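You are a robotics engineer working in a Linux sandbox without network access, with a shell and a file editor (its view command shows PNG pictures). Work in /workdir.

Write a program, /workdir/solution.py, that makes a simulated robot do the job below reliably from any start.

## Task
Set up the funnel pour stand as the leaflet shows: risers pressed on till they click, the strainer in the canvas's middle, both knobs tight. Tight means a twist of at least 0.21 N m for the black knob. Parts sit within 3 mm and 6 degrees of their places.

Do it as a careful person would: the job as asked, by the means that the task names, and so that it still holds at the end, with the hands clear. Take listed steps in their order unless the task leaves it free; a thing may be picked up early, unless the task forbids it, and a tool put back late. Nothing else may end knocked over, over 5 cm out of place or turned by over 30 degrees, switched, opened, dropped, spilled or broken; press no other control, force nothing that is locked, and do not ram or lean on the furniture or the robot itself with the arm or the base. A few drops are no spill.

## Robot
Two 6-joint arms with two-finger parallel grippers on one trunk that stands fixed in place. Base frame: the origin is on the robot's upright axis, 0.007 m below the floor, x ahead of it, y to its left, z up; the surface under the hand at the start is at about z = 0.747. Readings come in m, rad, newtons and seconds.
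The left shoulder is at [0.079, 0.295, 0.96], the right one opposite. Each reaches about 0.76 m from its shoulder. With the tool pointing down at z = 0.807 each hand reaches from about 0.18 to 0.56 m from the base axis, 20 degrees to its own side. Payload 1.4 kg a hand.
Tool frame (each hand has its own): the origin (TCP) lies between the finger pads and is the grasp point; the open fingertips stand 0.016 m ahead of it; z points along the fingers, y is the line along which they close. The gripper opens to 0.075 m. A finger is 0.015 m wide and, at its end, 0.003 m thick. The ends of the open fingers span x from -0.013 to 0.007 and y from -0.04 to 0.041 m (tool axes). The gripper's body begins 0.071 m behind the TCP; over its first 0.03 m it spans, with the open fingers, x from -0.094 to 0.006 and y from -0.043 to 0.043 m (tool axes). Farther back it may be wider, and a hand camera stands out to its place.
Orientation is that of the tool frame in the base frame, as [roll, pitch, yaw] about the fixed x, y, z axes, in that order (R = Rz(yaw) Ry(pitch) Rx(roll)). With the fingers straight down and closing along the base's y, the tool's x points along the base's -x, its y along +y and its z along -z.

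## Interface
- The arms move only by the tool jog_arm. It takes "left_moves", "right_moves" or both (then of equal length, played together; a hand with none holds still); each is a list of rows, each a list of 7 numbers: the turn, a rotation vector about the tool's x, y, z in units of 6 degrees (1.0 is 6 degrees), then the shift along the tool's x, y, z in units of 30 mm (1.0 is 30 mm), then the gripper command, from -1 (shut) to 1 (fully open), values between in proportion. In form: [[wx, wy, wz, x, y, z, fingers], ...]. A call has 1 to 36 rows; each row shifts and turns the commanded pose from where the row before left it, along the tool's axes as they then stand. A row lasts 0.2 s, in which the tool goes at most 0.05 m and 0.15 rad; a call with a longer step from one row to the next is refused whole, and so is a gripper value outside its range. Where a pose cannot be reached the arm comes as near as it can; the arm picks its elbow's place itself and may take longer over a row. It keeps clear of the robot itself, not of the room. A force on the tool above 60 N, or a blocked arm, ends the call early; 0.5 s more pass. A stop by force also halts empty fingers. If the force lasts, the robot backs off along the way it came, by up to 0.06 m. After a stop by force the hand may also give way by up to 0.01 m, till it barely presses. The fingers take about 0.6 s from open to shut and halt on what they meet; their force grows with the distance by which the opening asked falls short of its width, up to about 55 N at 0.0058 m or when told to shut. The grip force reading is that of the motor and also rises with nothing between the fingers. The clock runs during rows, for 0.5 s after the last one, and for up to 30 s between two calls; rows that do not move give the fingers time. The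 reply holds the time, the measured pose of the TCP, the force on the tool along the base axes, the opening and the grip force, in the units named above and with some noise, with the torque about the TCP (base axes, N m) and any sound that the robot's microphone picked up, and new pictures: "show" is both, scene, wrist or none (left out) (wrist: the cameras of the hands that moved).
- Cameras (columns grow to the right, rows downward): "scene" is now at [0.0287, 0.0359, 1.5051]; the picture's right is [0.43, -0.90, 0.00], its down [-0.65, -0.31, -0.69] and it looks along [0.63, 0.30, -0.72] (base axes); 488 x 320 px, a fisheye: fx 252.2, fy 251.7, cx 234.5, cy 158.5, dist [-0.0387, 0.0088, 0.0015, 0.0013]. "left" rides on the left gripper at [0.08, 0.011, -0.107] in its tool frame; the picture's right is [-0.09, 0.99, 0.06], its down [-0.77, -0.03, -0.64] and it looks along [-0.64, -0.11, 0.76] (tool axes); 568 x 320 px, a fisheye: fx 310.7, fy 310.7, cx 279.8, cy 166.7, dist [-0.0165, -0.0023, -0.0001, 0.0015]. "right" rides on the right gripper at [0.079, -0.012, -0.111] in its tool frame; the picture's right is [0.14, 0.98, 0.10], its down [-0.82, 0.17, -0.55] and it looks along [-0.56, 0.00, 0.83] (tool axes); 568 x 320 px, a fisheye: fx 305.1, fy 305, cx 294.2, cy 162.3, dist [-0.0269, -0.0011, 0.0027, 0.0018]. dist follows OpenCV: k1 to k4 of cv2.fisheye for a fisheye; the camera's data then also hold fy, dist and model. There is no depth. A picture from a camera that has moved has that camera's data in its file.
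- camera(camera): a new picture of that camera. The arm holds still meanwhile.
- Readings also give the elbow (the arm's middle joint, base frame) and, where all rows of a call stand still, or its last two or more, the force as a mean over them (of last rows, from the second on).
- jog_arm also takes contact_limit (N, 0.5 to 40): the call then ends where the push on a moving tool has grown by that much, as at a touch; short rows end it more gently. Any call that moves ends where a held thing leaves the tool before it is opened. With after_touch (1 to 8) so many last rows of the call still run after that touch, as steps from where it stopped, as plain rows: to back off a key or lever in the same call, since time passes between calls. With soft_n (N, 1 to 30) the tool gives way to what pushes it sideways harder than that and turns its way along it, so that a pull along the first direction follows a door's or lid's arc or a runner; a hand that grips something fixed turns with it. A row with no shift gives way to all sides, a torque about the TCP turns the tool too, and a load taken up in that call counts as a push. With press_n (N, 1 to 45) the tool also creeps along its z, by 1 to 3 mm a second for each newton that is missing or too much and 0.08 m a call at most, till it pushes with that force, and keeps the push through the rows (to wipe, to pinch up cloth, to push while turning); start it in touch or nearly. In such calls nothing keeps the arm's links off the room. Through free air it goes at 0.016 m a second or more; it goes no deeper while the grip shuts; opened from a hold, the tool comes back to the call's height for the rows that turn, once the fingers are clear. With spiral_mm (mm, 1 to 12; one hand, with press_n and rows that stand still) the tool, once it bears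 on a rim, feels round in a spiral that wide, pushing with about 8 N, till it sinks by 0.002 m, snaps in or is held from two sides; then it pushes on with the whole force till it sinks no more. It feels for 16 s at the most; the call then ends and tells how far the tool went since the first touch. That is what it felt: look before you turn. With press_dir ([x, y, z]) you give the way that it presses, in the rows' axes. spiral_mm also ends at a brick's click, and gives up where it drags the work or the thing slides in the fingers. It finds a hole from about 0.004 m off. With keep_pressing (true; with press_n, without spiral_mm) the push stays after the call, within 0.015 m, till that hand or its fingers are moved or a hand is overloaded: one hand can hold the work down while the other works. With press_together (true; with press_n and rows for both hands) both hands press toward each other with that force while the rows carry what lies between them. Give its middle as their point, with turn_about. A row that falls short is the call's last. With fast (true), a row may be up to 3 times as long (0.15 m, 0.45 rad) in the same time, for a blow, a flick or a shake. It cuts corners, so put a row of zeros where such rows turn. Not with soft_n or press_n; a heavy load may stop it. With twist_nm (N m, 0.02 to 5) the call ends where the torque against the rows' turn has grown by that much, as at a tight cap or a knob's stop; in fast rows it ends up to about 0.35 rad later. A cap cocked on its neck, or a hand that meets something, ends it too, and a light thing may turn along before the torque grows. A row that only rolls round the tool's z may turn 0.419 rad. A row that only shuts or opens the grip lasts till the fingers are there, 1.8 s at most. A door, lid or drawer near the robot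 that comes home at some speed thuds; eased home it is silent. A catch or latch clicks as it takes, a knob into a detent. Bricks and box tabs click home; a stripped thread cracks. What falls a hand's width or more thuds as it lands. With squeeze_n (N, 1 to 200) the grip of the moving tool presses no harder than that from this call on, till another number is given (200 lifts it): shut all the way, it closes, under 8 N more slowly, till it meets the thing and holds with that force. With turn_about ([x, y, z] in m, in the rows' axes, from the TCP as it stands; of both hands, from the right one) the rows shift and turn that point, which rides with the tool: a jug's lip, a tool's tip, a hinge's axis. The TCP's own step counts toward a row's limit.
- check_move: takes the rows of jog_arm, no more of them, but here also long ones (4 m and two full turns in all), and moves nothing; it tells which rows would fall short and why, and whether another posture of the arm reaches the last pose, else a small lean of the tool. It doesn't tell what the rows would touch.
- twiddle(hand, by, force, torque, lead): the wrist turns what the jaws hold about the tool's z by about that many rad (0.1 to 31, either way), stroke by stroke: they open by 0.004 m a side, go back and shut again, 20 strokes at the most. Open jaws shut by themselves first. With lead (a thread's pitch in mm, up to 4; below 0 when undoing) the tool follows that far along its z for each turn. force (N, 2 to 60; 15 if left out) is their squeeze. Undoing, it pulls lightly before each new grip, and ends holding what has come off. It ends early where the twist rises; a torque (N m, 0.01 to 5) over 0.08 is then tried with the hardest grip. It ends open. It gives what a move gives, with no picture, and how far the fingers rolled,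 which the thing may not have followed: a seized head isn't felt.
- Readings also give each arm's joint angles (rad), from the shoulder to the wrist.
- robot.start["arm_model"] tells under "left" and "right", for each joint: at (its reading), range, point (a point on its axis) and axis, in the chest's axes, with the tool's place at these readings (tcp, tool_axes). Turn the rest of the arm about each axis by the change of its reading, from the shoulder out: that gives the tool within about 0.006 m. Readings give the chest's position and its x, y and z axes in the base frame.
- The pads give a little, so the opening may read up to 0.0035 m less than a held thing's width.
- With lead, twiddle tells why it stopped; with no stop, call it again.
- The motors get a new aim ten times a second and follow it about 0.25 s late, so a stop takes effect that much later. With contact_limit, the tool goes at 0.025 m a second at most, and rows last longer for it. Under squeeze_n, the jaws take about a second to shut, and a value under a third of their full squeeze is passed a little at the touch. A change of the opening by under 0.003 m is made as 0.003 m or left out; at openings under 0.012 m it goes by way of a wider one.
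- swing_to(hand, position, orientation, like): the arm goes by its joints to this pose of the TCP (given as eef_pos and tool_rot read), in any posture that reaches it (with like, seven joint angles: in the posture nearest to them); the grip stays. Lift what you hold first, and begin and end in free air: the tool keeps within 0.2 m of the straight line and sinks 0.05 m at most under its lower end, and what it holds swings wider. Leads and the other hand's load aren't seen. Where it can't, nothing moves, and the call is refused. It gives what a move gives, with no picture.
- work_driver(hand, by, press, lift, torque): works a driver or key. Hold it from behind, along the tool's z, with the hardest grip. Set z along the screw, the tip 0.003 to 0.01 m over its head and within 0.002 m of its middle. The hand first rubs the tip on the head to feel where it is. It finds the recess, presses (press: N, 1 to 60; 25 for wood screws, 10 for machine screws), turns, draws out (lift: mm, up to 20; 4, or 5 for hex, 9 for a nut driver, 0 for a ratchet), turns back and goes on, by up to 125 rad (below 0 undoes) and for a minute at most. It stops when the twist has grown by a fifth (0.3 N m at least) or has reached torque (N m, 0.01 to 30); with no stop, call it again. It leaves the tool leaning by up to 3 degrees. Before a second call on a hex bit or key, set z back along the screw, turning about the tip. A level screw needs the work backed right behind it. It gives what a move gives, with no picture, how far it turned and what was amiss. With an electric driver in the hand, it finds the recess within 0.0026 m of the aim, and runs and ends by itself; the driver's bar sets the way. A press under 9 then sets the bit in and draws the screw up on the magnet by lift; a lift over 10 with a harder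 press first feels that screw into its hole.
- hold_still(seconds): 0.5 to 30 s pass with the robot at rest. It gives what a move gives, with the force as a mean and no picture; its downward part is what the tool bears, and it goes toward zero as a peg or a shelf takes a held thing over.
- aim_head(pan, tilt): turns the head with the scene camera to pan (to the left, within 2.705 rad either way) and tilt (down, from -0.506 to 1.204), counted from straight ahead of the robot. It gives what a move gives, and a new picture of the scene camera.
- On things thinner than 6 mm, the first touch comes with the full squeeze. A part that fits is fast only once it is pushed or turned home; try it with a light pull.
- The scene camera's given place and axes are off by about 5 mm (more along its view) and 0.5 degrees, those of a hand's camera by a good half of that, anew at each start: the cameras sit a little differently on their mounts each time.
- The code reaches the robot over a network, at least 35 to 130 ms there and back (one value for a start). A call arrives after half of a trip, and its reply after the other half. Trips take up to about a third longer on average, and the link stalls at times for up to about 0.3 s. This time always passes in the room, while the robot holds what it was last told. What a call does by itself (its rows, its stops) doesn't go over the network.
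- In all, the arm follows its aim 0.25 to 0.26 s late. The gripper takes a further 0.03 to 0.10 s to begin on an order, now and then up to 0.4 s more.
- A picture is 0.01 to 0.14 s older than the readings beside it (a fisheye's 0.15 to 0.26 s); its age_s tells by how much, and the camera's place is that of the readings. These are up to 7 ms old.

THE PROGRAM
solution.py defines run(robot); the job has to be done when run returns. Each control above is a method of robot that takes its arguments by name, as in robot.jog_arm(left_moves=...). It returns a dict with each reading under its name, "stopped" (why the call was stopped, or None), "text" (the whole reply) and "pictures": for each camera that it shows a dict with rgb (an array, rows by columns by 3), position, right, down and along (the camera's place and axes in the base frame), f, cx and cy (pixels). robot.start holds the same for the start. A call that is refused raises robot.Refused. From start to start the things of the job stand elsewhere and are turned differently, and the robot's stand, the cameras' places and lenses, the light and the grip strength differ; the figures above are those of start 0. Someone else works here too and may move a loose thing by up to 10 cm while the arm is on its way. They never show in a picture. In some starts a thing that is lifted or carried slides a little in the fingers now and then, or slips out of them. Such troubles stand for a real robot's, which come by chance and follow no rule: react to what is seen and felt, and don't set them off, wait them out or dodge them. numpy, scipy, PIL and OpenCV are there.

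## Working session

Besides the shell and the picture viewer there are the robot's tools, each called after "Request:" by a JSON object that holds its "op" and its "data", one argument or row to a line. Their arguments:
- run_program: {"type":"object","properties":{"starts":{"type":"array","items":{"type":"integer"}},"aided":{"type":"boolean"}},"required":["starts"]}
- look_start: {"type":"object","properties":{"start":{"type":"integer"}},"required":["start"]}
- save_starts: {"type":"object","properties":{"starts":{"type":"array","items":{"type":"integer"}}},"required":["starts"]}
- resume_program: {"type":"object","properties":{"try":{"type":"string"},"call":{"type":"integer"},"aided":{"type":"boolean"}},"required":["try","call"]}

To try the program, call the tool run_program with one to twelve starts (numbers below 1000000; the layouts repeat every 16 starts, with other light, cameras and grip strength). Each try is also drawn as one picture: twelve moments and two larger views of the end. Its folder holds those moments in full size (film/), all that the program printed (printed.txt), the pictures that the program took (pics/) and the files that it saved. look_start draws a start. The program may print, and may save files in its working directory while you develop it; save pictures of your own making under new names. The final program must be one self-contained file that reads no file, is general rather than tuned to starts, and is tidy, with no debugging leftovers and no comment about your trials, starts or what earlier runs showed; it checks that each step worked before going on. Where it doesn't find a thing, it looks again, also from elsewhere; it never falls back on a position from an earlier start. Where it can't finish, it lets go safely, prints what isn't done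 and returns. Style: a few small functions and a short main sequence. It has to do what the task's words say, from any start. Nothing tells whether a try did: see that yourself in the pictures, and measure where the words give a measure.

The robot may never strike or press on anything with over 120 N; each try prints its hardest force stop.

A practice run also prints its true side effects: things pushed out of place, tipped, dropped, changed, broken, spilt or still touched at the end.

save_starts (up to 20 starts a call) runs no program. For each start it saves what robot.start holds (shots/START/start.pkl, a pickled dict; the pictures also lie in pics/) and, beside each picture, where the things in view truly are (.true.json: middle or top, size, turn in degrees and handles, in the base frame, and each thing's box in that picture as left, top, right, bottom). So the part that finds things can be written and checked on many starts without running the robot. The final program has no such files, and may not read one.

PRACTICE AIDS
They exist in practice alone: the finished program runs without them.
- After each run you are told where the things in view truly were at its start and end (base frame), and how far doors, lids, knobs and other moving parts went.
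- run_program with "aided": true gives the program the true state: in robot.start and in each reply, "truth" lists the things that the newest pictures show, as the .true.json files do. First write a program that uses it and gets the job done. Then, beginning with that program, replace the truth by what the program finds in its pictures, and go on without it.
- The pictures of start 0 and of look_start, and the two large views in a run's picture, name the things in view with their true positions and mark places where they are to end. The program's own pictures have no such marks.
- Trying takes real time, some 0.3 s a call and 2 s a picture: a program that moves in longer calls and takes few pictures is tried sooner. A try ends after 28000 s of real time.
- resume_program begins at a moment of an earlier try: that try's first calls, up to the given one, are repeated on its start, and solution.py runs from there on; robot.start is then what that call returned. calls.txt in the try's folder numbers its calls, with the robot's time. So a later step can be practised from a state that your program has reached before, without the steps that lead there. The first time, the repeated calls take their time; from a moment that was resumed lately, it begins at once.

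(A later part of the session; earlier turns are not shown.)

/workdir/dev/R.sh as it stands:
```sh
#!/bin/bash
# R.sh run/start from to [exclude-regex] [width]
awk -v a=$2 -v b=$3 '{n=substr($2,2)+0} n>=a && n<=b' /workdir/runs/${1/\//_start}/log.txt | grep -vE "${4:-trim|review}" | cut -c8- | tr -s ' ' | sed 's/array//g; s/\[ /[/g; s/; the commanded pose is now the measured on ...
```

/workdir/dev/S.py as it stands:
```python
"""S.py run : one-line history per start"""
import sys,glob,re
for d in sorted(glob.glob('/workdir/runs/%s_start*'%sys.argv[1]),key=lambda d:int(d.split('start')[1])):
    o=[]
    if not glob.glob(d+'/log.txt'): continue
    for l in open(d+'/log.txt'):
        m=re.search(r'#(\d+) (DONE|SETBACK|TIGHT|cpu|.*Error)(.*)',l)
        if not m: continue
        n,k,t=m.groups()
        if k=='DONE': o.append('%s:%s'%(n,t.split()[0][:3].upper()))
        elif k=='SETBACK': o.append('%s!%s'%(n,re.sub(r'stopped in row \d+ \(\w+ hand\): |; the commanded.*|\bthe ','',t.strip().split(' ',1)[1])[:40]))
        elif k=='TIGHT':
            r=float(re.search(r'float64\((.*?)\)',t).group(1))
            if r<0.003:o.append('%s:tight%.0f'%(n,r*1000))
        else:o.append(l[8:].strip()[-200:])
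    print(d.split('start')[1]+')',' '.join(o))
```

Request:
{"op": "run_program", "data": {
  "starts": [1,2,3,4,5,7,8,9,11,12,13,14],
  "aided": true
}}

```text
start 1: the program ran to its end; ended at 2025 s after 1216 calls; force stops 0; side effects: none; picture: runs/055_start1/film.png
truly, at the start (base frame, m): drip pan middle [0.449, -0.011, 0.755], turned -84.0 degrees; primed canvas middle [0.558, 0.295, 0.783], turned -59.0 degrees; pink strainer middle [0.336, -0.405, 0.75], turned -5.0 degrees; square post middle [0.231, 0.208, 0.748], turned 91.0 degrees; square post middle [0.433, 0.294, 0.748], turned 85.0 degrees; oak bridge middle [0.292, 0.024, 0.757], turned 94.0 degrees; purple funnel middle [0.457, -0.293, 0.771], turned 121.0 degrees; white funnel middle [0.362, -0.317, 0.771], turned -126.0 degrees; teal funnel middle [0.279, -0.271, 0.771], turned -99.0 degrees; yellow riser middle [0.674, -0.313, 0.753], turned 117.0 degrees; yellow riser middle [0.378, -0.241, 0.753], turned 19.0 degrees; yellow riser middle [0.615, -0.202, 0.753], turned 173.0 degrees; yellow riser middle [0.321, -0.166, 0.753], turned -106.0 degrees; black knob middle [0.279, -0.438, 0.746], turned -90.0 degrees; black knob middle [0.468, -0.424, 0.746], turned -11.0 degrees; wooden trestle middle [0.292, 0.024, 0.745], turned -86.0 degrees
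truly, at the end (base frame, m): drip pan middle [0.449, -0.011, 0.755], turned -84.0 degrees; primed canvas middle [0.448, -0.011, 0.785], turned -84.0 degrees; pink strainer middle [0.448, -0.01, 0.806], turned 167.0 degrees; square post middle [0.236, 0.204, 0.748], turned 92.0 degrees; square post middle [0.463, -0.135, 0.817], turned 96.0 degrees; oak bridge middle [0.292, 0.024, 0.757], turned 94.0 degrees; purple funnel middle [0.457, -0.293, 0.771], turned 121.0 degrees; white funnel middle [0.362, -0.317, 0.771], turned -126.0 degrees; teal funnel middle [0.279, -0.271, 0.771], turned -99.0 degrees; yellow riser middle [0.403, 0.026, 0.766], turned 17.0 degrees; yellow riser middle [0.486, 0.036, 0.766], turned 130.0 degrees; yellow riser middle [0.412, -0.057, 0.766], turned -76.0 degrees; black knob middle [0.279, -0.438, 0.746], turned -90.0 degrees; black knob middle [0.468, -0.424, 0.746], turned -11.0 degrees; white box lid flap middle [0.331, 0.804, 0.739], turned to 0.0 degrees (shut 90.0, open 0.0)
truly, parts that move: white box lid flap turns from 90 (shut) to 0 (open) degrees: 0 at the start, 0 to 0 on the way, 0 at the end; white box right lid wing turns from 90 (shut) to 0 (open) degrees: 0 at the start, 0 to 0 on the way, 0 at the end
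Not finished: the post isn't in its place. Not in place: bridge, purple funnel, teal funnel, post, white funnel, knob, knob.

start 2: the program ran to its end; ended at 2376 s after 1343 calls; force stops 0; side effects: none; picture: runs/055_start2/film.png
truly, at the start (base frame, m): drip pan middle [0.591, 0.04, 0.766], turned 88.0 degrees; primed canvas middle [0.595, 0.316, 0.794], turned 83.0 degrees; pink strainer middle [0.535, -0.452, 0.762], turned 41.0 degrees; square post middle [0.399, 0.198, 0.759], turned 81.0 degrees; square post middle [0.538, 0.314, 0.759], turned 81.0 degrees; oak bridge middle [0.416, -0.071, 0.768], turned 76.0 degrees; purple funnel middle [0.41, -0.302, 0.782], turned 19.0 degrees; white funnel middle [0.723, -0.312, 0.782], turned -8.0 degrees; teal funnel middle [0.341, -0.282, 0.782], turned -96.0 degrees; yellow riser middle [0.504, -0.305, 0.764], turned 62.0 degrees; yellow riser middle [0.7, -0.214, 0.764], turned -128.0 degrees; yellow riser middle [0.499, -0.378, 0.764], turned -177.0 degrees; yellow riser middle [0.405, -0.43, 0.764], turned -156.0 degrees; black knob middle [0.518, -0.212, 0.757], turned -149.0 degrees; black knob middle [0.325, -0.182, 0.757], turned -24.0 degrees; wooden trestle middle [0.43, -0.064, 0.756], turned -96.0 degrees
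truly, at the end (base frame, m): drip pan middle [0.591, 0.04, 0.766], turned 88.0 degrees; primed canvas middle [0.611, 0.04, 0.799], turned 87.0 degrees; pink strainer middle [0.535, -0.452, 0.762], turned 41.0 degrees; square post middle [0.399, 0.198, 0.759], turned 81.0 degrees; square post middle [0.546, 0.313, 0.759], turned 77.0 degrees; oak bridge middle [0.416, -0.071, 0.768], turned 76.0 degrees; purple funnel middle [0.372, -0.371, 0.765], turned -9.0 degrees; white funnel middle [0.723, -0.312, 0.782], turned -8.0 degrees; teal funnel middle [0.341, -0.282, 0.782], turned -96.0 degrees; yellow riser middle [0.547, 0.0, 0.777], turned 152.0 degrees; yellow riser middle [0.551, 0.084, 0.777], turned -164.0 degrees; black knob middle [0.518, -0.212, 0.757], turned -149.0 degrees; black knob middle [0.325, -0.182, 0.757], turned -24.0 degrees
Not finished: the canvas isn't in its place. Not in place: canvas, bridge, strainer, purple funnel, teal funnel, post, post, white funnel, knob, knob.

start 3: the program ran to its end; ended at 2887 s after 1660 calls; force stops 0; side effects: none; picture: runs/055_start3/film.png
truly, at the start (base frame, m): drip pan middle [0.42, 0.065, 0.758], turned -91.0 degrees; primed canvas middle [0.39, 0.366, 0.786], turned 74.0 degrees; pink strainer middle [0.333, -0.188, 0.753], turned 27.0 degrees; square post middle [0.276, 0.373, 0.751], turned 85.0 degrees; square post middle [0.326, 0.339, 0.751], turned 93.0 degrees; oak bridge middle [0.27, 0.049, 0.76], turned 90.0 degrees; purple funnel middle [0.353, -0.327, 0.774], turned 63.0 degrees; white funnel middle [0.393, -0.221, 0.755], turned 117.0 degrees; teal funnel middle [0.287, -0.41, 0.774], turned -154.0 degrees; yellow riser middle [0.264, -0.163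, 0.756], turned 139.0 degrees; yellow riser middle [0.547, -0.182, 0.756], turned -159.0 degrees; yellow riser middle [0.264, -0.326, 0.756], turned -143.0 degrees; yellow riser middle [0.439, -0.393, 0.756], turned -80.0 degrees; black knob middle [0.238, -0.245, 0.749], turned 111.0 degrees; black knob middle [0.6, -0.343, 0.749], turned 137.0 degrees; wooden trestle middle [0.27, 0.049, 0.748], turned -90.0 degrees
truly, at the end (base frame, m): drip pan middle [0.42, 0.065, 0.758], turned -91.0 degrees; primed canvas middle [0.421, 0.064, 0.787], turned -1.0 degrees; pink strainer middle [0.422, 0.064, 0.808], turned 14.0 degrees; square post middle [0.422, 0.19, 0.819], turned -94.0 degrees; square post middle [0.417, -0.06, 0.819], turned 86.0 degrees; oak bridge middle [0.42, 0.066, 0.879], turned 88.0 degrees; purple funnel middle [0.422, 0.121, 0.889], turned 84.0 degrees; white funnel middle [0.42, 0.066, 0.889], turned 31.0 degrees; teal funnel middle [0.418, 0.01, 0.889], turned 90.0 degrees; black knob middle [0.422, 0.19, 0.892], turned -34.0 degrees; black knob middle [0.417, -0.06, 0.892], turned -21.0 degrees; wooden rest middle [0.398, 0.365, 0.766], turned -104.0 degrees; white box lid flap middle [0.344, 0.86, 0.742], turned to 0.0 degrees (shut 90.0, open 0.0)
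truly, parts that move: white box lid flap turns from 90 (shut) to 0 (open) degrees: 0 at the start, 0 to 0 on the way, 0 at the end
The stand is set up.

start 4: the program ran to its end; ended at 1407 s after 775 calls; force stops 0; side effects: rig trestle tipped; rig trestle on the floor; rig bridge on the floor; rig riser3 is still touched; picture: runs/055_start4/film.png
truly, at the start (base frame, m): drip pan middle [0.543, -0.017, 0.75], turned 83.0 degrees; primed canvas middle [0.704, 0.252, 0.778], turned -161.0 degrees; pink strainer middle [0.307, -0.466, 0.746], turned -124.0 degrees; square post middle [0.363, 0.271, 0.743], turned 63.0 degrees; square post middle [0.486, 0.334, 0.743], turned 70.0 degrees; oak bridge middle [0.376, -0.089, 0.752], turned -78.0 degrees; purple funnel middle [0.624, -0.238, 0.766], turned -16.0 degrees; white funnel middle [0.467, -0.29, 0.766], turned 77.0 degrees; teal funnel middle [0.694, -0.446, 0.766], turned -32.0 degrees; yellow riser middle [0.34, -0.362, 0.748], turned -14.0 degrees; yellow riser middle [0.375, -0.471, 0.748], turned 127.0 degrees; yellow riser middle [0.649, -0.344, 0.748], turned -115.0 degrees; yellow riser middle [0.363, -0.271, 0.748], turned -116.0 degrees; black knob middle [0.457, -0.21, 0.741], turned 65.0 degrees; black knob middle [0.42, -0.352, 0.741], turned 145.0 degrees; wooden trestle middle [0.373, -0.072, 0.74], turned -85.0 degrees
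truly, at the end (base frame, m): drip pan middle [0.425, 0.138, 0.76], turned -146.0 degrees; primed canvas middle [0.704, 0.252, 0.778], turned -161.0 degrees; pink strainer middle [0.307, -0.466, 0.746], turned -124.0 degrees; square post middle [0.54, 0.087, 0.744], turned -9.0 degrees; square post middle [0.515, 0.341, 0.744], turned 6.0 degrees; oak bridge middle [0.291, -0.272, -0.002], turned 0.0 degrees; purple funnel middle [0.624, -0.238, 0.766], turned -16.0 degrees; white funnel middle [0.467, -0.29, 0.766], turned 77.0 degrees; yellow riser middle [0.413, 0.079, 0.769], turned 176.0 degrees; yellow riser middle [0.366, 0.149, 0.766], turned -119.0 degrees; yellow riser middle [0.47, -0.018, 0.856], turned 59.0 degrees; black knob middle [0.457, -0.21, 0.741], turned 65.0 degrees; black knob middle [0.42, -0.352, 0.741], turned 145.0 degrees; funnel stand middle [0.559, -0.322, 0.751], turned -93.0 degrees; leaflet middle [0.817, -0.122, 0.866], turned -101.0 degrees
Not finished: the riser isn't in its place. Not in place: canvas, bridge, strainer, purple funnel, teal funnel, riser, riser, post, post, white funnel, knob, knob.

start 5: the program ran to its end; ended at 2859 s after 1684 calls; force stops 0; side effects: none; picture: runs/055_start5/film.png
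truly, at the start (base frame, m): drip pan middle [0.45, 0.048, 0.752], turned -83.0 degrees; primed canvas middle [0.511, 0.386, 0.78], turned 164.0 degrees; pink strainer middle [0.346, -0.363, 0.748], turned -39.0 degrees; square post middle [0.224, 0.36, 0.745], turned 76.0 degrees; square post middle [0.348, 0.323, 0.745], turned 47.0 degrees; oak bridge middle [0.276, 0.05, 0.754], turned 94.0 degrees; purple funnel middle [0.252, -0.397, 0.768], turned -138.0 degrees; white funnel middle [0.224, -0.216, 0.768], turned 18.0 degrees; teal funnel middle [0.581, -0.231, 0.768], turned 170.0 degrees; yellow riser middle [0.332, -0.298, 0.75], turned 49.0 degrees; yellow riser middle [0.204, -0.013, 0.75], turned 64.0 degrees; yellow riser middle [0.203, -0.306, 0.75], turned -150.0 degrees; yellow riser middle [0.331, -0.167, 0.75], turned 153.0 degrees; black knob middle [0.257, -0.141, 0.743], turned -47.0 degrees; black knob middle [0.193, -0.105, 0.743], turned 54.0 degrees; wooden trestle middle [0.273, 0.068, 0.742], turned -91.0 degrees
truly, at the end (base frame, m): drip pan middle [0.451, 0.048, 0.752], turned -83.0 degrees; primed canvas middle [0.45, 0.048, 0.782], turned 97.0 degrees; pink strainer middle [0.45, 0.048, 0.803], turned -13.0 degrees; square post middle [0.436, 0.173, 0.814], turned -85.0 degrees; square post middle [0.466, -0.076, 0.814], turned 95.0 degrees; oak bridge middle [0.45, 0.049, 0.873], turned 97.0 degrees; purple funnel middle [0.444, 0.105, 0.883], turned 126.0 degrees; white funnel middle [0.451, 0.048, 0.883], turned -83.0 degrees; teal funnel middle [0.457, -0.006, 0.883], turned -161.0 degrees; black knob middle [0.466, -0.076, 0.886], turned 169.0 degrees; black knob middle [0.436, 0.173, 0.886], turned 20.0 degrees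; wooden rest middle [0.498, 0.37, 0.76], turned -104.0 degrees
truly, parts that move: white box lid flap turns from 90 (shut) to 0 (open) degrees: 0 at the start, 0 to 0 on the way, 0 at the end
The stand is set up.

start 7: the program ran to its end; ended at 2508 s after 1467 calls; force stops 0; side effects: none; picture: runs/055_start7/film.png
truly, at the start (base frame, m): drip pan middle [0.558, -0.061, 0.757], turned -79.0 degrees; primed canvas middle [0.666, 0.205, 0.785], turned 89.0 degrees; pink strainer middle [0.35, -0.337, 0.753], turned -108.0 degrees; square post middle [0.418, 0.196, 0.75], turned 93.0 degrees; square post middle [0.531, 0.243, 0.75], turned 71.0 degrees; oak bridge middle [0.373, -0.093, 0.759], turned 96.0 degrees; purple funnel middle [0.516, -0.508, 0.773], turned -156.0 degrees; white funnel middle [0.726, -0.514, 0.773], turned 167.0 degrees; teal funnel middle [0.513, -0.421, 0.773], turned 135.0 degrees; yellow riser middle [0.485, -0.35, 0.755], turned 63.0 degrees; yellow riser middle [0.418, -0.521, 0.755], turned -104.0 degrees; yellow riser middle [0.69, -0.257, 0.755], turned 108.0 degrees; yellow riser middle [0.44, -0.25, 0.755], turned -90.0 degrees; black knob middle [0.762, -0.432, 0.748], turned -148.0 degrees; black knob middle [0.426, -0.336, 0.748], turned -18.0 degrees
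truly, at the end (base frame, m): drip pan middle [0.558, -0.061, 0.757], turned -80.0 degrees; primed canvas middle [0.557, -0.06, 0.787], turned 100.0 degrees; pink strainer middle [0.565, -0.078, 0.808], turned 151.0 degrees; square post middle [0.58, -0.184, 0.819], turned 10.0 degrees; square post middle [0.536, 0.063, 0.819], turned 10.0 degrees; oak bridge middle [0.49, 0.083, 0.78], turned -62.0 degrees; purple funnel middle [0.544, -0.492, 0.755], turned -167.0 degrees; white funnel middle [0.726, -0.514, 0.773], turned 167.0 degrees; teal funnel middle [0.513, -0.421, 0.773], turned 135.0 degrees; yellow riser middle [0.509, -0.027, 0.768], turned -175.0 degrees; black knob middle [0.762, -0.432, 0.748], turned -148.0 degrees; black knob middle [0.426, -0.336, 0.748], turned -18.0 degrees
truly, parts that move: white box right lid wing turns from 90 (shut) to 0 (open) degrees: 0 at the start, 0 to 0 on the way, 0 at the end
Not finished: the bridge isn't in its place. Not in place: bridge, purple funnel, teal funnel, white funnel, knob, knob.

start 8: the program ran to its end; ended at 2647 s after 1519 calls; force stops 0; side effects: none; picture: runs/055_start8/film.png
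truly, at the start (base frame, m): drip pan middle [0.538, -0.104, 0.761], turned -88.0 degrees; primed canvas middle [0.577, 0.169, 0.789], turned 61.0 degrees; pink strainer middle [0.262, -0.434, 0.757], turned -8.0 degrees; square post middle [0.345, 0.198, 0.754], turned 72.0 degrees; square post middle [0.454, 0.172, 0.754], turned 44.0 degrees; oak bridge middle [0.36, -0.025, 0.763], turned 90.0 degrees; purple funnel middle [0.635, -0.41, 0.777], turned -163.0 degrees; white funnel middle [0.329, -0.442, 0.777], turned -25.0 degrees; teal funnel middle [0.433, -0.563, 0.777], turned 68.0 degrees; yellow riser middle [0.463, -0.305, 0.759], turned -171.0 degrees; yellow riser middle [0.317, -0.326, 0.759], turned -103.0 degrees; yellow riser middle [0.297, -0.228, 0.759], turned -160.0 degrees; yellow riser middle [0.38, -0.499, 0.759], turned -92.0 degrees; black knob middle [0.267, -0.532, 0.752], turned -85.0 degrees; black knob middle [0.615, -0.476, 0.752], turned -141.0 degrees; wooden trestle middle [0.367, -0.044, 0.751], turned -88.0 degrees
truly, at the end (base frame, m): drip pan middle [0.535, -0.103, 0.761], turned -90.0 degrees; primed canvas middle [0.534, -0.102, 0.791], turned 90.0 degrees; pink strainer middle [0.535, -0.102, 0.812], turned 16.0 degrees; square post middle [0.536, -0.228, 0.823], turned 88.0 degrees; square post middle [0.535, 0.022, 0.823], turned -92.0 degrees; oak bridge middle [0.535, -0.103, 0.882], turned 90.0 degrees; purple funnel middle [0.535, -0.046, 0.892], turned -121.0 degrees; white funnel middle [0.536, -0.102, 0.892], turned 171.0 degrees; teal funnel middle [0.536, -0.159, 0.892], turned -164.0 degrees; yellow riser middle [0.577, -0.145, 0.772], turned 157.0 degrees; yellow riser middle [0.493, -0.145, 0.772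], turned 11.0 degrees; yellow riser middle [0.493, -0.061, 0.772], turned -26.0 degrees; black knob middle [0.537, -0.228, 0.895], turned 49.0 degrees; black knob middle [0.535, 0.022, 0.895], turned -66.0 degrees; white box right lid wing middle [0.422, 0.805, 0.745], turned to 0.0 degrees (shut 90.0, open 0.0)
truly, parts that move: white box right lid wing turns from 90 (shut) to 0 (open) degrees: 0 at the start, 0 to 0 on the way, 0 at the end
The stand is set up.

start 9: the program ran to its end; ended at 3264 s after 1839 calls; force stops 0; side effects: none; picture: runs/055_start9/film.png
truly, at the start (base frame, m): drip pan middle [0.556, 0.032, 0.762], turned -74.0 degrees; primed canvas middle [0.593, 0.34, 0.79], turned -156.0 degrees; pink strainer middle [0.401, -0.441, 0.758], turned -81.0 degrees; square post middle [0.463, 0.3, 0.755], turned 87.0 degrees; square post middle [0.395, 0.299, 0.755], turned 106.0 degrees; oak bridge middle [0.347, 0.065, 0.764], turned 103.0 degrees; purple funnel middle [0.358, -0.301, 0.778], turned -23.0 degrees; white funnel middle [0.509, -0.437, 0.778], turned 74.0 degrees; teal funnel middle [0.362, -0.221, 0.778], turned -125.0 degrees; yellow riser middle [0.35, -0.408, 0.76], turned -69.0 degrees; yellow riser middle [0.675, -0.198, 0.76], turned -55.0 degrees; yellow riser middle [0.512, -0.226, 0.76], turned -175.0 degrees; yellow riser middle [0.434, -0.305, 0.76], turned -136.0 degrees; black knob middle [0.682, -0.4, 0.753], turned 32.0 degrees; black knob middle [0.392, -0.132, 0.753], turned -111.0 degrees; wooden trestle middle [0.368, 0.067, 0.752], turned -65.0 degrees
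truly, at the end (base frame, m): drip pan middle [0.559, 0.031, 0.762], turned -75.0 degrees; primed canvas middle [0.56, 0.031, 0.792], turned -165.0 degrees; pink strainer middle [0.56, 0.032, 0.813], turned 50.0 degrees; square post middle [0.527, 0.152, 0.824], turned -78.0 degrees; square post middle [0.591, -0.09, 0.824], turned 12.0 degrees; oak bridge middle [0.559, 0.031, 0.883], turned 105.0 degrees; purple funnel middle [0.545, 0.086, 0.893], turned -48.0 degrees; white funnel middle [0.559, 0.032, 0.893], turned 149.0 degrees; teal funnel middle [0.574, -0.024, 0.893], turned -5.0 degrees; black knob middle [0.527, 0.152, 0.896], turned -93.0 degrees; black knob middle [0.591, -0.09, 0.896], turned 30.0 degrees; white box lid flap middle [0.359, 0.829, 0.746], turned to 0.0 degrees (shut 90.0, open 0.0)
truly, parts that move: white box lid flap turns from 90 (shut) to 0 (open) degrees: 0 at the start, 0 to 0 on the way, 0 at the end
The stand is set up.

start 11: the program ran to its end; ended at 2201 s after 1188 calls; force stops 0; side effects: none; picture: runs/055_start11/film.png
truly, at the start (base frame, m): drip pan middle [0.4, 0.108, 0.748], turned -87.0 degrees; primed canvas middle [0.421, 0.383, 0.776], turned -73.0 degrees; pink strainer middle [0.608, -0.076, 0.744], turned 9.0 degrees; square post middle [0.271, 0.455, 0.741], turned 95.0 degrees; square post middle [0.339, 0.372, 0.741], turned 67.0 degrees; oak bridge middle [0.249, 0.152, 0.75], turned 96.0 degrees; purple funnel middle [0.684, -0.239, 0.764], turned 61.0 degrees; white funnel middle [0.597, -0.271, 0.764], turned 69.0 degrees; teal funnel middle [0.391, -0.309, 0.764], turned 156.0 degrees; yellow riser middle [0.227, -0.249, 0.746], turned 167.0 degrees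; yellow riser middle [0.354, -0.215, 0.746], turned -54.0 degrees; yellow riser middle [0.3, -0.267, 0.746], turned -93.0 degrees; yellow riser middle [0.578, -0.141, 0.746], turned 125.0 degrees; black knob middle [0.375, -0.124, 0.739], turned 169.0 degrees; black knob middle [0.265, -0.145, 0.739], turned -38.0 degrees; funnel stand middle [0.466, -0.174, 0.749], turned -117.0 degrees
truly, at the end (base frame, m): drip pan middle [0.401, 0.107, 0.748], turned -87.0 degrees; primed canvas middle [0.402, 0.106, 0.778], turned -87.0 degrees; pink strainer middle [0.401, 0.107, 0.799], turned -16.0 degrees; square post middle [0.394, 0.232, 0.81], turned -87.0 degrees; square post middle [0.408, -0.021, 0.81], turned 93.0 degrees; oak bridge middle [0.403, 0.1, 0.877], turned 94.0 degrees; purple funnel middle [0.683, -0.24, 0.764], turned 61.0 degrees; white funnel middle [0.597, -0.271, 0.764], turned 69.0 degrees; teal funnel middle [0.391, -0.309, 0.764], turned 156.0 degrees; black knob middle [0.41, -0.026, 0.882], turned -37.0 degrees; black knob middle [0.265, -0.145, 0.739], turned -38.0 degrees; wooden rest middle [0.417, 0.391, 0.756], turned -75.0 degrees
Not finished: a knob doesn't get tight. Not in place: purple funnel, teal funnel, white funnel, knob, knob.

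start 12: the program ran to its end; ended at 3107 s after 1794 calls; force stops 0; side effects: none; picture: runs/055_start12/film.png
truly, at the start (base frame, m): drip pan middle [0.555, -0.07, 0.765], turned -90.0 degrees; primed canvas middle [0.568, 0.187, 0.793], turned 110.0 degrees; pink strainer middle [0.723, -0.341, 0.76], turned -39.0 degrees; square post middle [0.401, 0.225, 0.758], turned 85.0 degrees; square post middle [0.463, 0.251, 0.758], turned 97.0 degrees; oak bridge middle [0.389, -0.007, 0.767], turned -98.0 degrees; purple funnel middle [0.498, -0.511, 0.781], turned 8.0 degrees; white funnel middle [0.307, -0.472, 0.781], turned 80.0 degrees; teal funnel middle [0.308, -0.154, 0.781], turned 167.0 degrees; yellow riser middle [0.311, -0.222, 0.763], turned -10.0 degrees; yellow riser middle [0.378, -0.285, 0.763], turned -85.0 degrees; yellow riser middle [0.474, -0.365, 0.763], turned -48.0 degrees; yellow riser middle [0.64, -0.519, 0.763], turned -57.0 degrees; black knob middle [0.466, -0.281, 0.756], turned -63.0 degrees; black knob middle [0.311, -0.371, 0.756], turned 144.0 degrees; wooden trestle middle [0.407, -0.005, 0.755], turned -86.0 degrees
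truly, at the end (base frame, m): drip pan middle [0.555, -0.07, 0.765], turned -90.0 degrees; primed canvas middle [0.554, -0.069, 0.795], turned 90.0 degrees; pink strainer middle [0.555, -0.069, 0.816], turned 79.0 degrees; square post middle [0.555, -0.195, 0.827], turned 88.0 degrees; square post middle [0.556, 0.056, 0.827], turned -92.0 degrees; oak bridge middle [0.556, -0.07, 0.886], turned -91.0 degrees; purple funnel middle [0.558, -0.013, 0.896], turned 47.0 degrees; white funnel middle [0.557, -0.069, 0.896], turned 135.0 degrees; teal funnel middle [0.557, -0.125, 0.896], turned -33.0 degrees; black knob middle [0.556, -0.195, 0.899], turned -42.0 degrees; black knob middle [0.557, 0.056, 0.899], turned -15.0 degrees
truly, parts that move: white box lid flap turns from 90 (shut) to 0 (open) degrees: 0 at the start, 0 to 0 on the way, 0 at the end
The stand is set up.

start 13: the program ran to its end; ended at 1311 s after 786 calls; force stops 0; side effects: none; picture: runs/055_start13/film.png
truly, at the start (base frame, m): drip pan middle [0.454, 0.026, 0.753], turned 90.0 degrees; primed canvas middle [0.447, 0.299, 0.781], turned 157.0 degrees; pink strainer middle [0.417, -0.364, 0.748], turned -3.0 degrees; square post middle [0.235, 0.307, 0.746], turned 90.0 degrees; square post middle [0.324, 0.354, 0.746], turned 51.0 degrees; oak bridge middle [0.282, 0.082, 0.755], turned 82.0 degrees; purple funnel middle [0.234, -0.371, 0.769], turned -70.0 degrees; white funnel middle [0.282, -0.45, 0.769], turned -6.0 degrees; teal funnel middle [0.588, -0.267, 0.769], turned 159.0 degrees; yellow riser middle [0.381, -0.259, 0.751], turned 99.0 degrees; yellow riser middle [0.231, -0.295, 0.751], turned 11.0 degrees; yellow riser middle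 [0.605, -0.168, 0.751], turned -114.0 degrees; yellow riser middle [0.249, -0.199, 0.751], turned 29.0 degrees; black knob middle [0.287, -0.364, 0.744], turned -8.0 degrees; black knob middle [0.296, -0.178, 0.744], turned 123.0 degrees; wooden rest middle [0.456, 0.304, 0.761], turned -106.0 degrees
truly, at the end (base frame, m): drip pan middle [0.454, 0.026, 0.753], turned 90.0 degrees; primed canvas middle [0.455, 0.027, 0.782], turned 90.0 degrees; pink strainer middle [0.453, 0.027, 0.803], turned -123.0 degrees; square post middle [0.235, 0.307, 0.746], turned 90.0 degrees; square post middle [0.453, -0.098, 0.815], turned 90.0 degrees; oak bridge middle [0.282, 0.082, 0.755], turned 82.0 degrees; purple funnel middle [0.234, -0.371, 0.769], turned -70.0 degrees; white funnel middle [0.282, -0.45, 0.769], turned -6.0 degrees; teal funnel middle [0.588, -0.267, 0.769], turned 159.0 degrees; yellow riser middle [0.496, 0.068, 0.763], turned -180.0 degrees; yellow riser middle [0.412, 0.069, 0.763], turned 158.0 degrees; yellow riser middle [0.411, -0.015, 0.763], turned 128.0 degrees; black knob middle [0.287, -0.364, 0.744], turned -8.0 degrees; black knob middle [0.296, -0.178, 0.744], turned 123.0 degrees
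truly, parts that move: white box lid flap turns from 90 (shut) to 0 (open) degrees: 0 at the start, 0 to 0 on the way, 0 at the end
Not finished: the post isn't in its place. Not in place: bridge, purple funnel, teal funnel, post, white funnel, knob, knob.

start 14: the program ran to its end; ended at 1937 s after 1180 calls; force stops 0; side effects: none; picture: runs/055_start14/film.png
truly, at the start (base frame, m): drip pan middle [0.458, 0.031, 0.751], turned 76.0 degrees; primed canvas middle [0.51, 0.323, 0.779], turned 79.0 degrees; pink strainer middle [0.395, -0.275, 0.746], turned -174.0 degrees; square post middle [0.284, 0.239, 0.744], turned 70.0 degrees; square post middle [0.392, 0.333, 0.744], turned 83.0 degrees; oak bridge middle [0.281, -0.003, 0.753], turned 99.0 degrees; purple funnel middle [0.636, -0.226, 0.767], turned 1.0 degrees; white funnel middle [0.523, -0.379, 0.767], turned -164.0 degrees; teal funnel middle [0.383, -0.184, 0.767], turned -177.0 degrees; yellow riser middle [0.237, -0.297, 0.749], turned -103.0 degrees; yellow riser middle [0.267, -0.408, 0.749], turned -25.0 degrees; yellow riser middle [0.213, -0.203, 0.749], turned 113.0 degrees; yellow riser middle [0.348, -0.378, 0.749], turned -20.0 degrees; black knob middle [0.213, -0.345, 0.742], turned 131.0 degrees; black knob middle [0.585, -0.33, 0.742], turned -145.0 degrees; wooden trestle middle [0.274, -0.018, 0.741], turned -83.0 degrees
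truly, at the end (base frame, m): drip pan middle [0.46, 0.031, 0.751], turned 76.0 degrees; primed canvas middle [0.51, 0.323, 0.779], turned 79.0 degrees; pink strainer middle [0.395, -0.275, 0.746], turned -174.0 degrees; square post middle [0.284, 0.239, 0.744], turned 70.0 degrees; square post middle [0.392, 0.333, 0.744], turned 83.0 degrees; oak bridge middle [0.281, -0.003, 0.753], turned 99.0 degrees; purple funnel middle [0.636, -0.226, 0.767], turned 1.0 degrees; white funnel middle [0.523, -0.379, 0.767], turned -164.0 degrees; teal funnel middle [0.383, -0.184, 0.767], turned -177.0 degrees; yellow riser middle [0.35, 0.117, 0.753], turned -54.0 degrees; yellow riser middle [0.491, -0.02, 0.761], turned 38.0 degrees; yellow riser middle [0.213, -0.203, 0.749], turned 113.0 degrees; yellow riser middle [0.511, 0.062, 0.761], turned -43.0 degrees; black knob middle [0.213, -0.345, 0.742], turned 131.0 degrees; black knob middle [0.585, -0.33, 0.742], turned -145.0 degrees
truly, parts that move: white box lid flap turns from 90 (shut) to 0 (open) degrees: 0 at the start, 0 to 0 on the way, 0 at the end
Not finished: the riser isn't in its place. Not in place: canvas, bridge, strainer, purple funnel, teal funnel, riser, riser, post, post, white funnel, knob, knob.
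```

```bash
cd /workdir; python3 dev/S.py 055
```

```text
1) 209:RIS 342!riser doesn't click 388:RIS 491:RIS 618:RIS 707:CAN 746:STR 905!post doesn't get over its place 946!post doesn't get over its place 950:tight1 1030!post doesn't get over its place 1155:POS 1206!it found no way there; nothing moved 1207!it found no way there; nothing moved 1208!it found no way there; nothing moved 1209!it found no way there; nothing moved 1210!it found no way there; nothing moved 1211!it found no way there; nothing moved 1212!it found no way there; nothing moved 1213!it found no way there; nothing moved 1214:tight-13 1216 cpu 177 MB 213
2) 281:RIS 379:RIS 469!riser doesn't click 510!riser doesn't click 584!riser doesn't click 631!riser doesn't click 762!arm was blocked (hand on something outsi 814!riser doesn't click 883:RIS 1002:RIS 1036!row 1 steps farther than a row can; noth 1081!row 1 steps farther than a row can; noth 1343 cpu 160 MB 198
3) 206:RIS 299:RIS 414:RIS 520:RIS 562:CAN 762:STR 830:POS 966:POS 1025:BRI 1232:KNO 1417:KNO 1543:PUR 1602:WHI 1658:TEA 1660 cpu 190 MB 193
4) 184:RIS 265:RIS 352!arm was blocked 364!stand isn't where it was seen 420!stand isn't where it was seen 436!stand isn't where it was seen 534!stand isn't where it was seen 550!stand isn't where it was seen 554:tight-37 643:tight-19 751!stand isn't where it was seen 767!stand isn't where it was seen 771:tight-31 773:tight-11 775 cpu 145 MB 226
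5) 201:RIS 303:RIS 430:RIS 545:RIS 595:CAN 650:STR 743!post doesn't get over its place 800:POS 809!post lies other way round 919:POS 981:BRI 1152:KNO 1510:KNO 1564:PUR 1622:WHI 1682:TEA 1684 cpu 194 MB 278
7) 170:RIS 258:RIS 346:RIS 465:RIS 541!row 1 steps farther than a row can; noth 571!held thing left tool 657:CAN 770:STR 815:tight3 909:POS 968:POS 1127!bridge isn't where it was seen 1199!bridge isn't to be found 1267!bridge isn't where it was seen 1316!bridge isn't where it was seen 1365!bridge isn't where it was seen 1413!bridge isn't where it was seen 1462!bridge isn't where it was seen 1467 cpu 183 MB 193
8) 156:RIS 259:RIS 377:RIS 493:RIS 530!row 1 steps farther than a row can; noth 584:CAN 624:STR 678:POS 735:POS 793:BRI 971:KNO 1335:KNO 1387:PUR 1436:WHI 1517:TEA 1519 cpu 164 MB 198
9) 246:RIS 394:RIS 537:RIS 658:RIS 701:CAN 763:STR 885:POS 947:POS 1006:BRI 1367:KNO 1652:KNO 1737:PUR 1786:WHI 1837:TEA 1839 cpu 201 MB 198
11) 239:RIS 329:RIS 452:RIS 538:RIS 580:CAN 624:STR 655:tight3 774:POS 831:POS 907:BRI 1188 cpu 162 MB 198
12) 231:RIS 320:RIS 406:RIS 535:RIS 618:CAN 712:STR 790:POS 857:POS 927:BRI 1360:KNO 1593:KNO 1647:PUR 1739:WHI 1792:TEA 1794 cpu 171 MB 194
13) 173:RIS 304:RIS 391:RIS 509:RIS 555:CAN 628:STR 722:POS 725!no hand reaches post 733!no hand reaches post 741!no hand reaches post 749!no hand reaches post 757!no hand reaches post 765!no hand reaches post 773!no hand reaches post 781!no hand reaches post 786 cpu 116 MB 204
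14) 50:tight0 53:tight1 175!riser doesn't click 231!riser doesn't click 312:RIS 403!riser doesn't click 444!riser doesn't click 516!arm was blocked (hand on something outsi 555!arm was blocked (hand on something outsi 619:RIS 732!riser doesn't click 769!riser doesn't click 842!riser doesn't click 881!riser doesn't click 977!riser doesn't click 1046!riser doesn't click 1120!riser doesn't click 1163!riser doesn't click 1180 cpu 123 MB 193
```

```bash
cd /workdir; dev/R.sh 055/14 145 312 "review|cross|anchor|side|hold|trim|slant 0.000|line|felt|watch" 150 | sed 's/tilt/t/; s/yaw [-0-9]* //' | cut -c1-140
```

```text
#163 tapped [0. 0. 0.] [-0. -0.5 0.2 17. 15. 0.2] TRUE [41.7 -43.2 9.5] t 1 ERR [0.6 0.3 -0.8]
#166 push 6 [-0.2 -0.8 0.5 16.5 15.7 0.2] [2.0, -1.3, 5.5]
#167 push 12 [-0.3 0.4 -0.8 21.5 16.7 0.3] [-1.4, 1.0, 9.6]
#168 push 20 [-0.2 2.3 -3.4 27.3 17.6 0.4] [3.8, -2.6, 19.7]
#169 push 28 [0. 4.8 -6.7 36.5 17.5 0.5] [-2.9, 0.9, 26.4]
#170 push 34 [1.1 8.5 -16.4 51.8 13.3 0.8] [2.4, -2.5, 28.7]
#171 push 40 [0.9 9.5 -22.5 56.7 14.4 0.9] [7.9, -4.7, 32.2]
#172 push 45 [0.9 10.1 -23.7 59.4 14.8 1. ] [5.4, -2.0, 36.1]
#173 push 50 [0.8 10.8 -25. 62.3 15.7 1.1] [5.7, -3.9, 39.1]
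#174 push 54 [0.4 11.3 -25.7 64.2 17.6 1.2] [4.2, -1.9, 42.4]
#175 SETBACK riser the riser doesn't click
#180 stand 0.530 0.530 [2.1 0.6 -0.1 4. 5.2 0.4] False
#181 plan riser take [inf 0.] put [8.1 0. ] total 0.152 spot 0 arm 1 grip 39 0.000 [0. -0. -1.] [0. 0. -1.] [0.5 0.1 0.8]
#202 tapped [0. 0. 0.] [-1.3 -1.1 9.6 -1.9 2.8 0.2] TRUE [41. -44.4 18.5] t 1 ERR [-0.2 1.3 -0.4]
#219 tapped [0. 0. 0.] [-0.1 -0.2 -0.7 20.6 -0. -0.3] TRUE [41.4 -42.2 9.5] t 1 ERR [0.5 -0.4 -1.7]
#222 push 6 [-0. 0.2 -1.7 20.7 0. -3.2] [9.0, -3.3, 7.0]
#223 push 12 [0.3 0.6 -2. 21.9 -1.6 -3.6] [-1.0, 1.2, 10.1]
#224 push 20 [0.6 2.3 -4.9 28.9 -2.8 -3.6] [3.9, -1.5, 18.1]
#225 push 28 [1.1 4.8 -7.5 37.3 -4.8 -3.6] [2.5, -1.2, 25.8]
#226 push 34 [1.8 7.8 -13.7 49.9 -8.2 -4.2] [-0.1, -0.4, 29.5]
#227 push 40 [2. 8.7 -15.3 53.8 -8.8 -4.6] [3.0, -1.6, 34.1]
#228 push 45 [2.1 9.1 -16.2 55.5 -9.1 -4.6] [-2.8, 1.3, 39.0]
#229 push 50 [2.1 9.6 -17.5 58. -9.5 -4.7] [6.1, -4.1, 43.4]
#230 push 54 [2.2 10.2 -18.6 60.3 -9.9 -4.7] [-1.0, 1.2, 46.0]
#231 SETBACK riser the riser doesn't click
#249 stand 0.530 0.530 [0.7 -3.9 -0.1 3.9 5.3 6.7] False
#252 locate riser 0.530 (([-2.4, -0.7, 1.6]), ([0., -0., 1.]))
#252 plan riser take [1.6 0.5] put [9.3 0. ] total 1.356 spot 0 arm 1 grip 19 0.842 [-0.1 -0. -1. ] [-0. -0.1 -1. ] [0.5 0.1 0.8]
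#255 refit riser 0.609 [0.7 1. -1.9 1.6 2.8 74.7]
#258 refit riser 0.606 [0.3 0.5 0.2 -0.2 0.4 55.5]
#261 at grasp [0.3 -0. -0.1 -0.7 -12.2 0.1]
#262 gripped 0.030 0.029
#264 plan riser take [inf 0.] put [9.3 0. ] total 0.564 spot 0 arm 1 grip 39 0.000 [0. -0.1 -1. ] [-0. -0.1 -1. ] [0.5 0.1 0.8]
#284 tapped [0. 0. 0.] [-0.2 1.7 8.9 12.1 -0.1 -3.1] TRUE [41.2 -41.3 18.5] t 1 ERR [0.6 0.7 -1.1]
#300 tapped [0. 0. 0.] [-0.9 0.6 -1.4 22. -2.7 -5. ] TRUE [41.4 -42.2 9.5] t 1 ERR [-0.4 0.4 -2.4]
#303 push 6 [-0.8 0.9 -1.6 23.8 -2.9 -5. ] [1.2, -0.5, 6.0]
#304 push 12 [-0.5 1.7 -3.1 27.2 -4.6 -5. ] [1.9, -0.8, 11.0]
#305 push 20 [0.1 4.9 -5.8 36.4 -6.9 -5. ] [5.0, -2.2, 20.0]
#306 push 28 [0.6 6.3 -8.1 41.9 -9.2 -5.1] [-2.4, -0.1, 25.6]
#307 push 34 [1.3 9.5 -14.6 55.6 -12.5 -5.1] [-0.1, 0.5, 29.1]
#308 > jog_arm heard: snap
#308 push 40 [1.8 10.5 -19. 57.5 -14.7 -5.1] [4.3, -1.7, 33.1]
#312 DONE riser TRUE [41.4 -42.2 7.5] t 0 ERR [0.6 0.2 1. ]
#312 SNAP riser
```

```bash
cd /workdir; dev/R.sh 055/4 335 366 "review|cross|anchor|side|trim|line|watch" 200; for s in 1 2 3 4 5 7 8 9 11 12 13 14; do echo -n "$s: "; grep -A1 "heard: snap" runs/055_start$s/log.txt | grep push | awk '{printf("%s %s; ", $2, $4)}'; echo; done
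```

```text
#341 felt [0. 0. 0.] [-0.2 0.1 0.4 2.7 -23. 0.1] TRUE [41.1 42.3 8.5] tilt 2 yaw -52 ERR [0.2 -0.3 0.4]
#341 tapped [0. 0. 0.] [-0.2 0.1 0.4 2.7 -23. 0.1] TRUE [41.1 42.3 8.5] tilt 2 yaw -52 ERR [0.2 -0.3 0.4]
#342 > jog_arm heard: snap
#343 slant 0.000
#344 push 6 [-1.4 1.7 -0.4 8.3 -15.9 -2.5] [-3.0, 1.9, 5.9]
#344 slant 0.000
#345 push 12 [-1.1 2.5 -1.2 10.9 -16.7 -2.5] [-6.9, 3.5, 9.8]
#345 slant 0.000
#346 push 20 [-0.8 3.6 -2.2 14.4 -17.7 -2.5] [2.1, -0.5, 18.6]
#346 slant 0.000
#347 push 28 [0.6 7. -5.4 24.6 -23.2 -2.5] [-1.6, 0.8, 26.7]
#347 slant 0.000
#348 push 34 [1.9 9.4 -10.8 34.5 -29.3 -2.7] [0.6, -0.1, 30.0]
#348 slant 0.000
#349 push 40 [2.5 10.3 -11.3 37.4 -31.9 -2.7] [-2.0, 0.6, 36.4]
#349 slant 0.000
#350 push 45 [3. 11.1 -12. 40.1 -34.1 -2.7] [-7.6, 2.4, 39.7]
#350 slant 0.000
#351 > jog_arm stops so far: 1 | stopped in row 3 (left hand): the arm was blocked
#352 > swing_to stops so far: 1
#352 SETBACK riser stopped in row 3 (left hand): the arm was blocked
#353 > swing_to stops so far: 1
#354 > jog_arm stops so far: 1
#355 > jog_arm stops so far: 1
#356 > swing_to stops so far: 1
#357 > aim_head stops so far: 1
#357 stand 0.236 0.129 [76.2 -49.8 -0.2 1.6 1.1 3.5] False
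#358 hold 0.534 [-1.9 0. -0.1 -6.9 -152.3 -2.1]
#358 plan riser take [inf 0.] put [3.3 0.9] total 2.637 spot 0 arm 1 grip 39 0.000 [0.2 0.1 -1. ] [-0. -0.3 -1. ] [0.5 0. 0.8]
#358 SNAP holding riser
#359 > jog_arm stops so far: 1
#360 > swing_to stops so far: 1
#361 > jog_arm stops so far: 1
#362 > swing_to stops so far: 1
#364 hold 0.570 [-0.3 -0. 0.2 2. -22.2 0.4]
#364 SETBACK riser the stand isn't where it was seen
#365 > swing_to stops so far: 1
#366 > jog_arm stops so far: 1
1: #205 28; #384 28; #487 40; #614 28; 
2: #277 40; #375 40; #879 40; #998 45; 
3: #202 20; #295 12; #516 12; 
4: #180 6; 
5: #197 40; #299 45; #426 40; #541 40; 
7: #166 12; #254 12; #342 12; #461 6; 
8: #152 12; #255 34; #373 20; #489 20; 
9: #242 28; #390 12; #533 20; #654 12; 
11: #235 20; #325 28; #448 20; #534 34; 
12: #227 40; #316 34; #402 40; #531 34; 
13: #169 28; #300 28; #387 40; #505 40; 
14: #308 40; #615 40; 
```

```bash
cd /workdir; dev/R.sh 055/2 440 883 "review|cross|anchor|side|hold|trim|slant 0.000|line|felt|watch|push (6|12|20) |refit|stops so far: [0-9]*$|plan|locate|grasp|gripped|stand|SNAP" 170 | sed 's/tilt/t/; s/yaw [-0-9]* //; s/TRUE.*//' | tr '\n' ';' | sed 's/;#[0-9]* slant/ s/g' | tr ';' '\n' | cut -c1-150; grep "blocked" runs/055_start14/log.txt | cut -c1-250
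```

```text
#457 tapped [0. 0. 0.] [0.2 0.4 -2.6 21.7 -8.1 0.2] 
#463 push 28 [2.8 7.1 -11.4 53.1 -20.6 2.2] [-4.7, 1.1, 24.8]
#464 push 34 [3.5 10.1 -20. 67.7 -25.7 1.5] [8.1, -3.5, 28.7]
#465 push 40 [3.7 10.8 -21.3 69.5 -27. 1.4] [7.1, -2.2, 33.8]
#466 push 45 [4.4 12.4 -25.3 70.3 -28.5 1.4] [5.1, -2.8, 38.2] s 0.040
#467 push 50 [4.4 12.1 -25.2 69.2 -28.8 1.4] [3.1, -1.7, 41.5] s 0.100
#468 push 54 [4.4 10.2 -25.4 61.9 -29.4 2.5] [-0.1, -0.4, 45.8]
#469 SETBACK riser the riser doesn't click
#498 tapped [0. 0. 0.] [-0. -0.4 1.5 18.8 -15.1 -4.7] 
#504 push 28 [2.2 5.2 -6.9 40. -24.7 -4.8] [0.5, -0.7, 26.7]
#505 push 34 [3.2 8. -14. 54. -29.6 -4.9] [2.9, -1.3, 29.0]
#506 push 40 [3.5 8.7 -15.6 57.4 -31.4 -5.1] [5.2, -2.5, 34.1]
#507 push 45 [3.7 9.2 -17.1 60. -32.5 -5.1] [7.2, -4.0, 38.8] s 0.040
#508 push 50 [4. 9.6 -18.1 61.6 -33.8 -5.1] [1.6, -0.8, 43.8] s 0.100
#509 push 54 [3.8 7.8 -19. 55.2 -33.7 -5.1] [2.4, -0.9, 47.5]
#510 SETBACK riser the riser doesn't click
#572 tapped [0. 0. 0.] [-0.1 -0.2 0.9 19.8 -1.1 -5.3] 
#578 push 28 [1.9 5.4 -7.1 43.2 -10.8 -7.3] [1.1, -0.6, 24.3]
#579 push 34 [3. 9. -15.7 54. -14.1 -7.3] [7.0, -2.0, 27.5]
#580 push 40 [3.6 9.6 -17.5 56.8 -17.2 -7.3] [-1.4, 0.3, 33.4]
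#581 push 45 [3.7 10.3 -19.3 59.6 -17.9 -8.5] [3.6, -2.1, 37.8] s 0.040
#582 push 50 [4. 10.6 -20.4 61.2 -19.5 -8.5] [1.4, -0.5, 42.4] s 0.120
#583 push 54 [4. 8.5 -21.2 53.1 -20.2 -7.5] [-7.6, 1.6, 46.3]
#584 SETBACK riser the riser doesn't click
#619 tapped [0. 0. 0.] [-0.1 -0.4 0.5 14.6 -17.8 -3.8] 
#625 push 28 [2.5 5.7 -8. 41.1 -30.6 -4. ] [-3.1, 0.7, 25.6]
#626 push 34 [3.3 8.3 -14.2 54.5 -34.8 -4.1] [6.4, -2.5, 29.8]
#627 push 40 [3.9 9.8 -16.8 57.6 -36.6 -4.2] [1.2, -0.7, 35.7]
#628 push 45 [4.1 10. -17.6 58.6 -37.8 -4.2] [6.6, -3.2, 39.0] s 0.060
#629 push 50 [4.4 10. -18.8 59.3 -39.1 -4.2] [5.9, -1.4, 43.3] s 0.120
#630 push 54 [4.2 8. -19.3 51.2 -39.2 -3.3] [0.7, -0.3, 47.2]
#631 SETBACK riser the riser doesn't click
#686 tapped [0. 0. 0.] [-0.6 -1.5 10.3 5. 19.9 -1.6] 
#695 tapped [0. 0. 0.] [-0.6 -0.4 9.6 9.9 18. -2.3] 
#711 tapped [1.5 0.8 0. ] [0. -2.8 10.4 16.6 1.4 -1.6] 
#723 tapped [-1.5 -0.8 0. ] [-0.9 1.1 9.6 32.1 5.9 -4.2] 
#732 tapped [1.5 -0.9 0. ] [-1.2 -2.8 10.1 23.1 3.5 4.2] 
#750 tapped [-1.5 0.8 0. ] [0.4 0.2 1. 37.4 -9.7 -3.3] 
#756 push 28 [2.5 6.8 -7.8 61. -17.6 -3.1] [1.4, -0.8, 24.9]
#757 push 34 [3.8 10.3 -18.1 75.3 -23. -3.2] [5.7, -2.4, 28.9]
#758 push 40 [4.2 11.1 -20.3 78.8 -24.9 -3.2] [2.3, -2.4, 33.9]
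#759 push 45 [4.4 11.7 -21.9 81.5 -25.7 -3.2] [-7.8, 1.8, 38.1]
#760 push 50 [4.4 11.3 -23.2 81.3 -26.1 -3.2] [-0.4, -1.5, 42.3] s 0.040
#802 tapped [0. 0. 0.] [-0.2 -1. 0.4 17.7 -1.3 -0.9] 
#808 push 28 [1.6 4.7 -7.2 39.6 -8.1 -0.9] [6.2, -2.6, 25.0]
#809 push 34 [2.5 7.5 -14.1 52.7 -12.1 -0.9] [2.3, -1.5, 30.2]
#810 push 40 [2.7 8.4 -15.9 56.7 -13.3 -0.9] [1.4, -1.2, 34.4]
#811 push 45 [2.8 8.7 -17.3 58.9 -14. -1.3] [7.5, -3.4, 39.3]
#812 push 50 [3. 9.3 -18.9 61.7 -14.8 -1.3] [-2.7, 1.4, 42.5] s 0.060
#813 push 54 [2.8 8.6 -19.2 59.5 -14.3 -1.3] [2.2, -0.6, 46.5]
#814 SETBACK riser the riser doesn't click
#871 tapped [0. 0. 0.] [-0.1 0.3 -0.6 19.4 10.4 -4.5] 
#877 push 28 [1.6 6. -7.8 42.7 3.6 -5.9] [6.4, -1.9, 25.7]
#878 push 34 [2.5 8.9 -14.2 50.4 1.3 -5.8] [7.9, -1.9, 30.4]
#879 push 40 [2.7 9.8 -17.2 54.9 -0.1 -6. ] [-7.4, 2.5, 33.6]
#883 DONE riser 
 895.0 #515    > jog_arm stops so far: 1 | stopped in row 2 (right hand): the arm was blocked (hand on something outside); the commanded pose is now the measured one
 895.8 #516 SETBACK riser stopped in row 2 (right hand): the arm was blocked (hand on something outside); the commanded pose is now the measured one
 956.9 #554    > jog_arm stops so far: 2 | stopped in row 2 (right hand): the arm was blocked (hand on something outside); the commanded pose is now the measured one
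 957.8 #555 SETBACK riser stopped in row 2 (right hand): the arm was blocked (hand on something outside); the commanded pose is now the measured one
```

```bash
cd /workdir; cat dev/bl.py; grep -l "heard" runs/055*/log.txt | wc -l; cat runs/05[25]*/log.txt | grep heard | sed 's/.*heard/heard/' | sort | uniq -c
```

```text
exec(open('/workdir/dev/vz.py').read())
import re,sys
np.set_printoptions(precision=2,suppress=True,linewidth=200)
def motors(r,h):
    side=1 if h=='right' else -1
    roll,pitch,yaw=r[h+'_tool_rot'];R=shift(r[h+'_eef_pos'])@spin(Z,yaw)@spin(Y,pitch)@spin(X,roll);c=np.delete(r[h+'_joint angles'],2)
    *m,s=links(side,c+1e-5*np.eye(7,6))[2];sl=np.array([gap(s,p) for p in m])/1e-5*FINENESS
    return c+np.linalg.solve(sl@sl.T+np.eye(6),sl@(gap(s,R)*FINENESS))
for run in sys.argv[1:]:
  d='/workdir/runs/%s/'%run.replace('/','_start');L=pickle.load(open(d+'log.pkl','rb'));EP={'left':[],'right':[]}
  for n,name in re.findall(r'#(\d+) SNAP holding (.*)',open(d+'log.txt').read()):
    if name in('canvas','post','bridge'):continue
    S=pickle.load(open(d+'snap%s.pkl'%n,'rb'));k=0 if S['arms'][0]['held'] else 1;h=('right','left')[k];A=S['arms'][k];kind=dict(k[:2] for k in KIT)[name];M=[];C=[]
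    for e in L[int(n)+1:]:
        r=e['r']
        if h+'_eef_pos' not in r:continue
        if 'squeeze_n' in e['k'] or 'snap' in r['text'] or abs(r[h+'_wrist_force'][2])>9:break
        M.append(motors(r,h));C.append(min((t['centre'] for t in r['truth'] if name in t['name']),key=lambda c:norm(np.array(c)-r[h+'_eef_pos'])))
    EP[h].append((np.array(M),np.array(C),A['error'],A['hold'],kind))
  for h,eps in EP.items():
    if not eps: continue
    def res(p):
        out=[]
        for M,C,err,hold,kind in eps:
            q=[M[0]]
            for m in M[1:]:q.append(np.clip(q[-1],m-abs(p),m+abs(p)))
            q=np.array(q);E=apply(links(1 if h=='right' else -1,q+err[:6])[2]@hold,kind.shape.centre[None])[:,0]-C
            E=E[2:]@spin(Z,(1 if h=='right' else -1)*q[0,0])[:3,:3];out.append(E-E.mean(0))
        return np.vstack(out)*1000
    f=least_squares(lambda p:np.r_[res(p/1000).ravel(),(p-PLAY*1000)/3],PLAY*1000,diff_step=.05,loss='soft_l1').x
    print(run,h,len(res(PLAY)),'none',res(0*PLAY).std(0),'PLAY',res(PLAY).std(0),'fit',f,res(f/1000).std(0))
12
      1 heard: pop | stops so far: 1
      1 heard: pop, thud | stops so far: 1
     66 heard: snap
      2 heard: snap | stops so far: 1
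      1 heard: snap | stops so far: 1 | stopped in row 4 (right hand): the arm was blocked; the commanded pose is now the measured one
      1 heard: snap | stops so far: 2
      1 heard: snap | stops so far: 4 | stopped in row 4 (left hand): the arm was blocked; the commanded pose is now the measured one
      1 heard: thud | stops so far: 1
      1 heard: thud | stops so far: 4
      1 heard: thud, thud | stops so far: 1
      1 heard: thud, thud, thud | stops so far: 1
      1 heard: thud, thud, thud, thud | stops so far: 1
```

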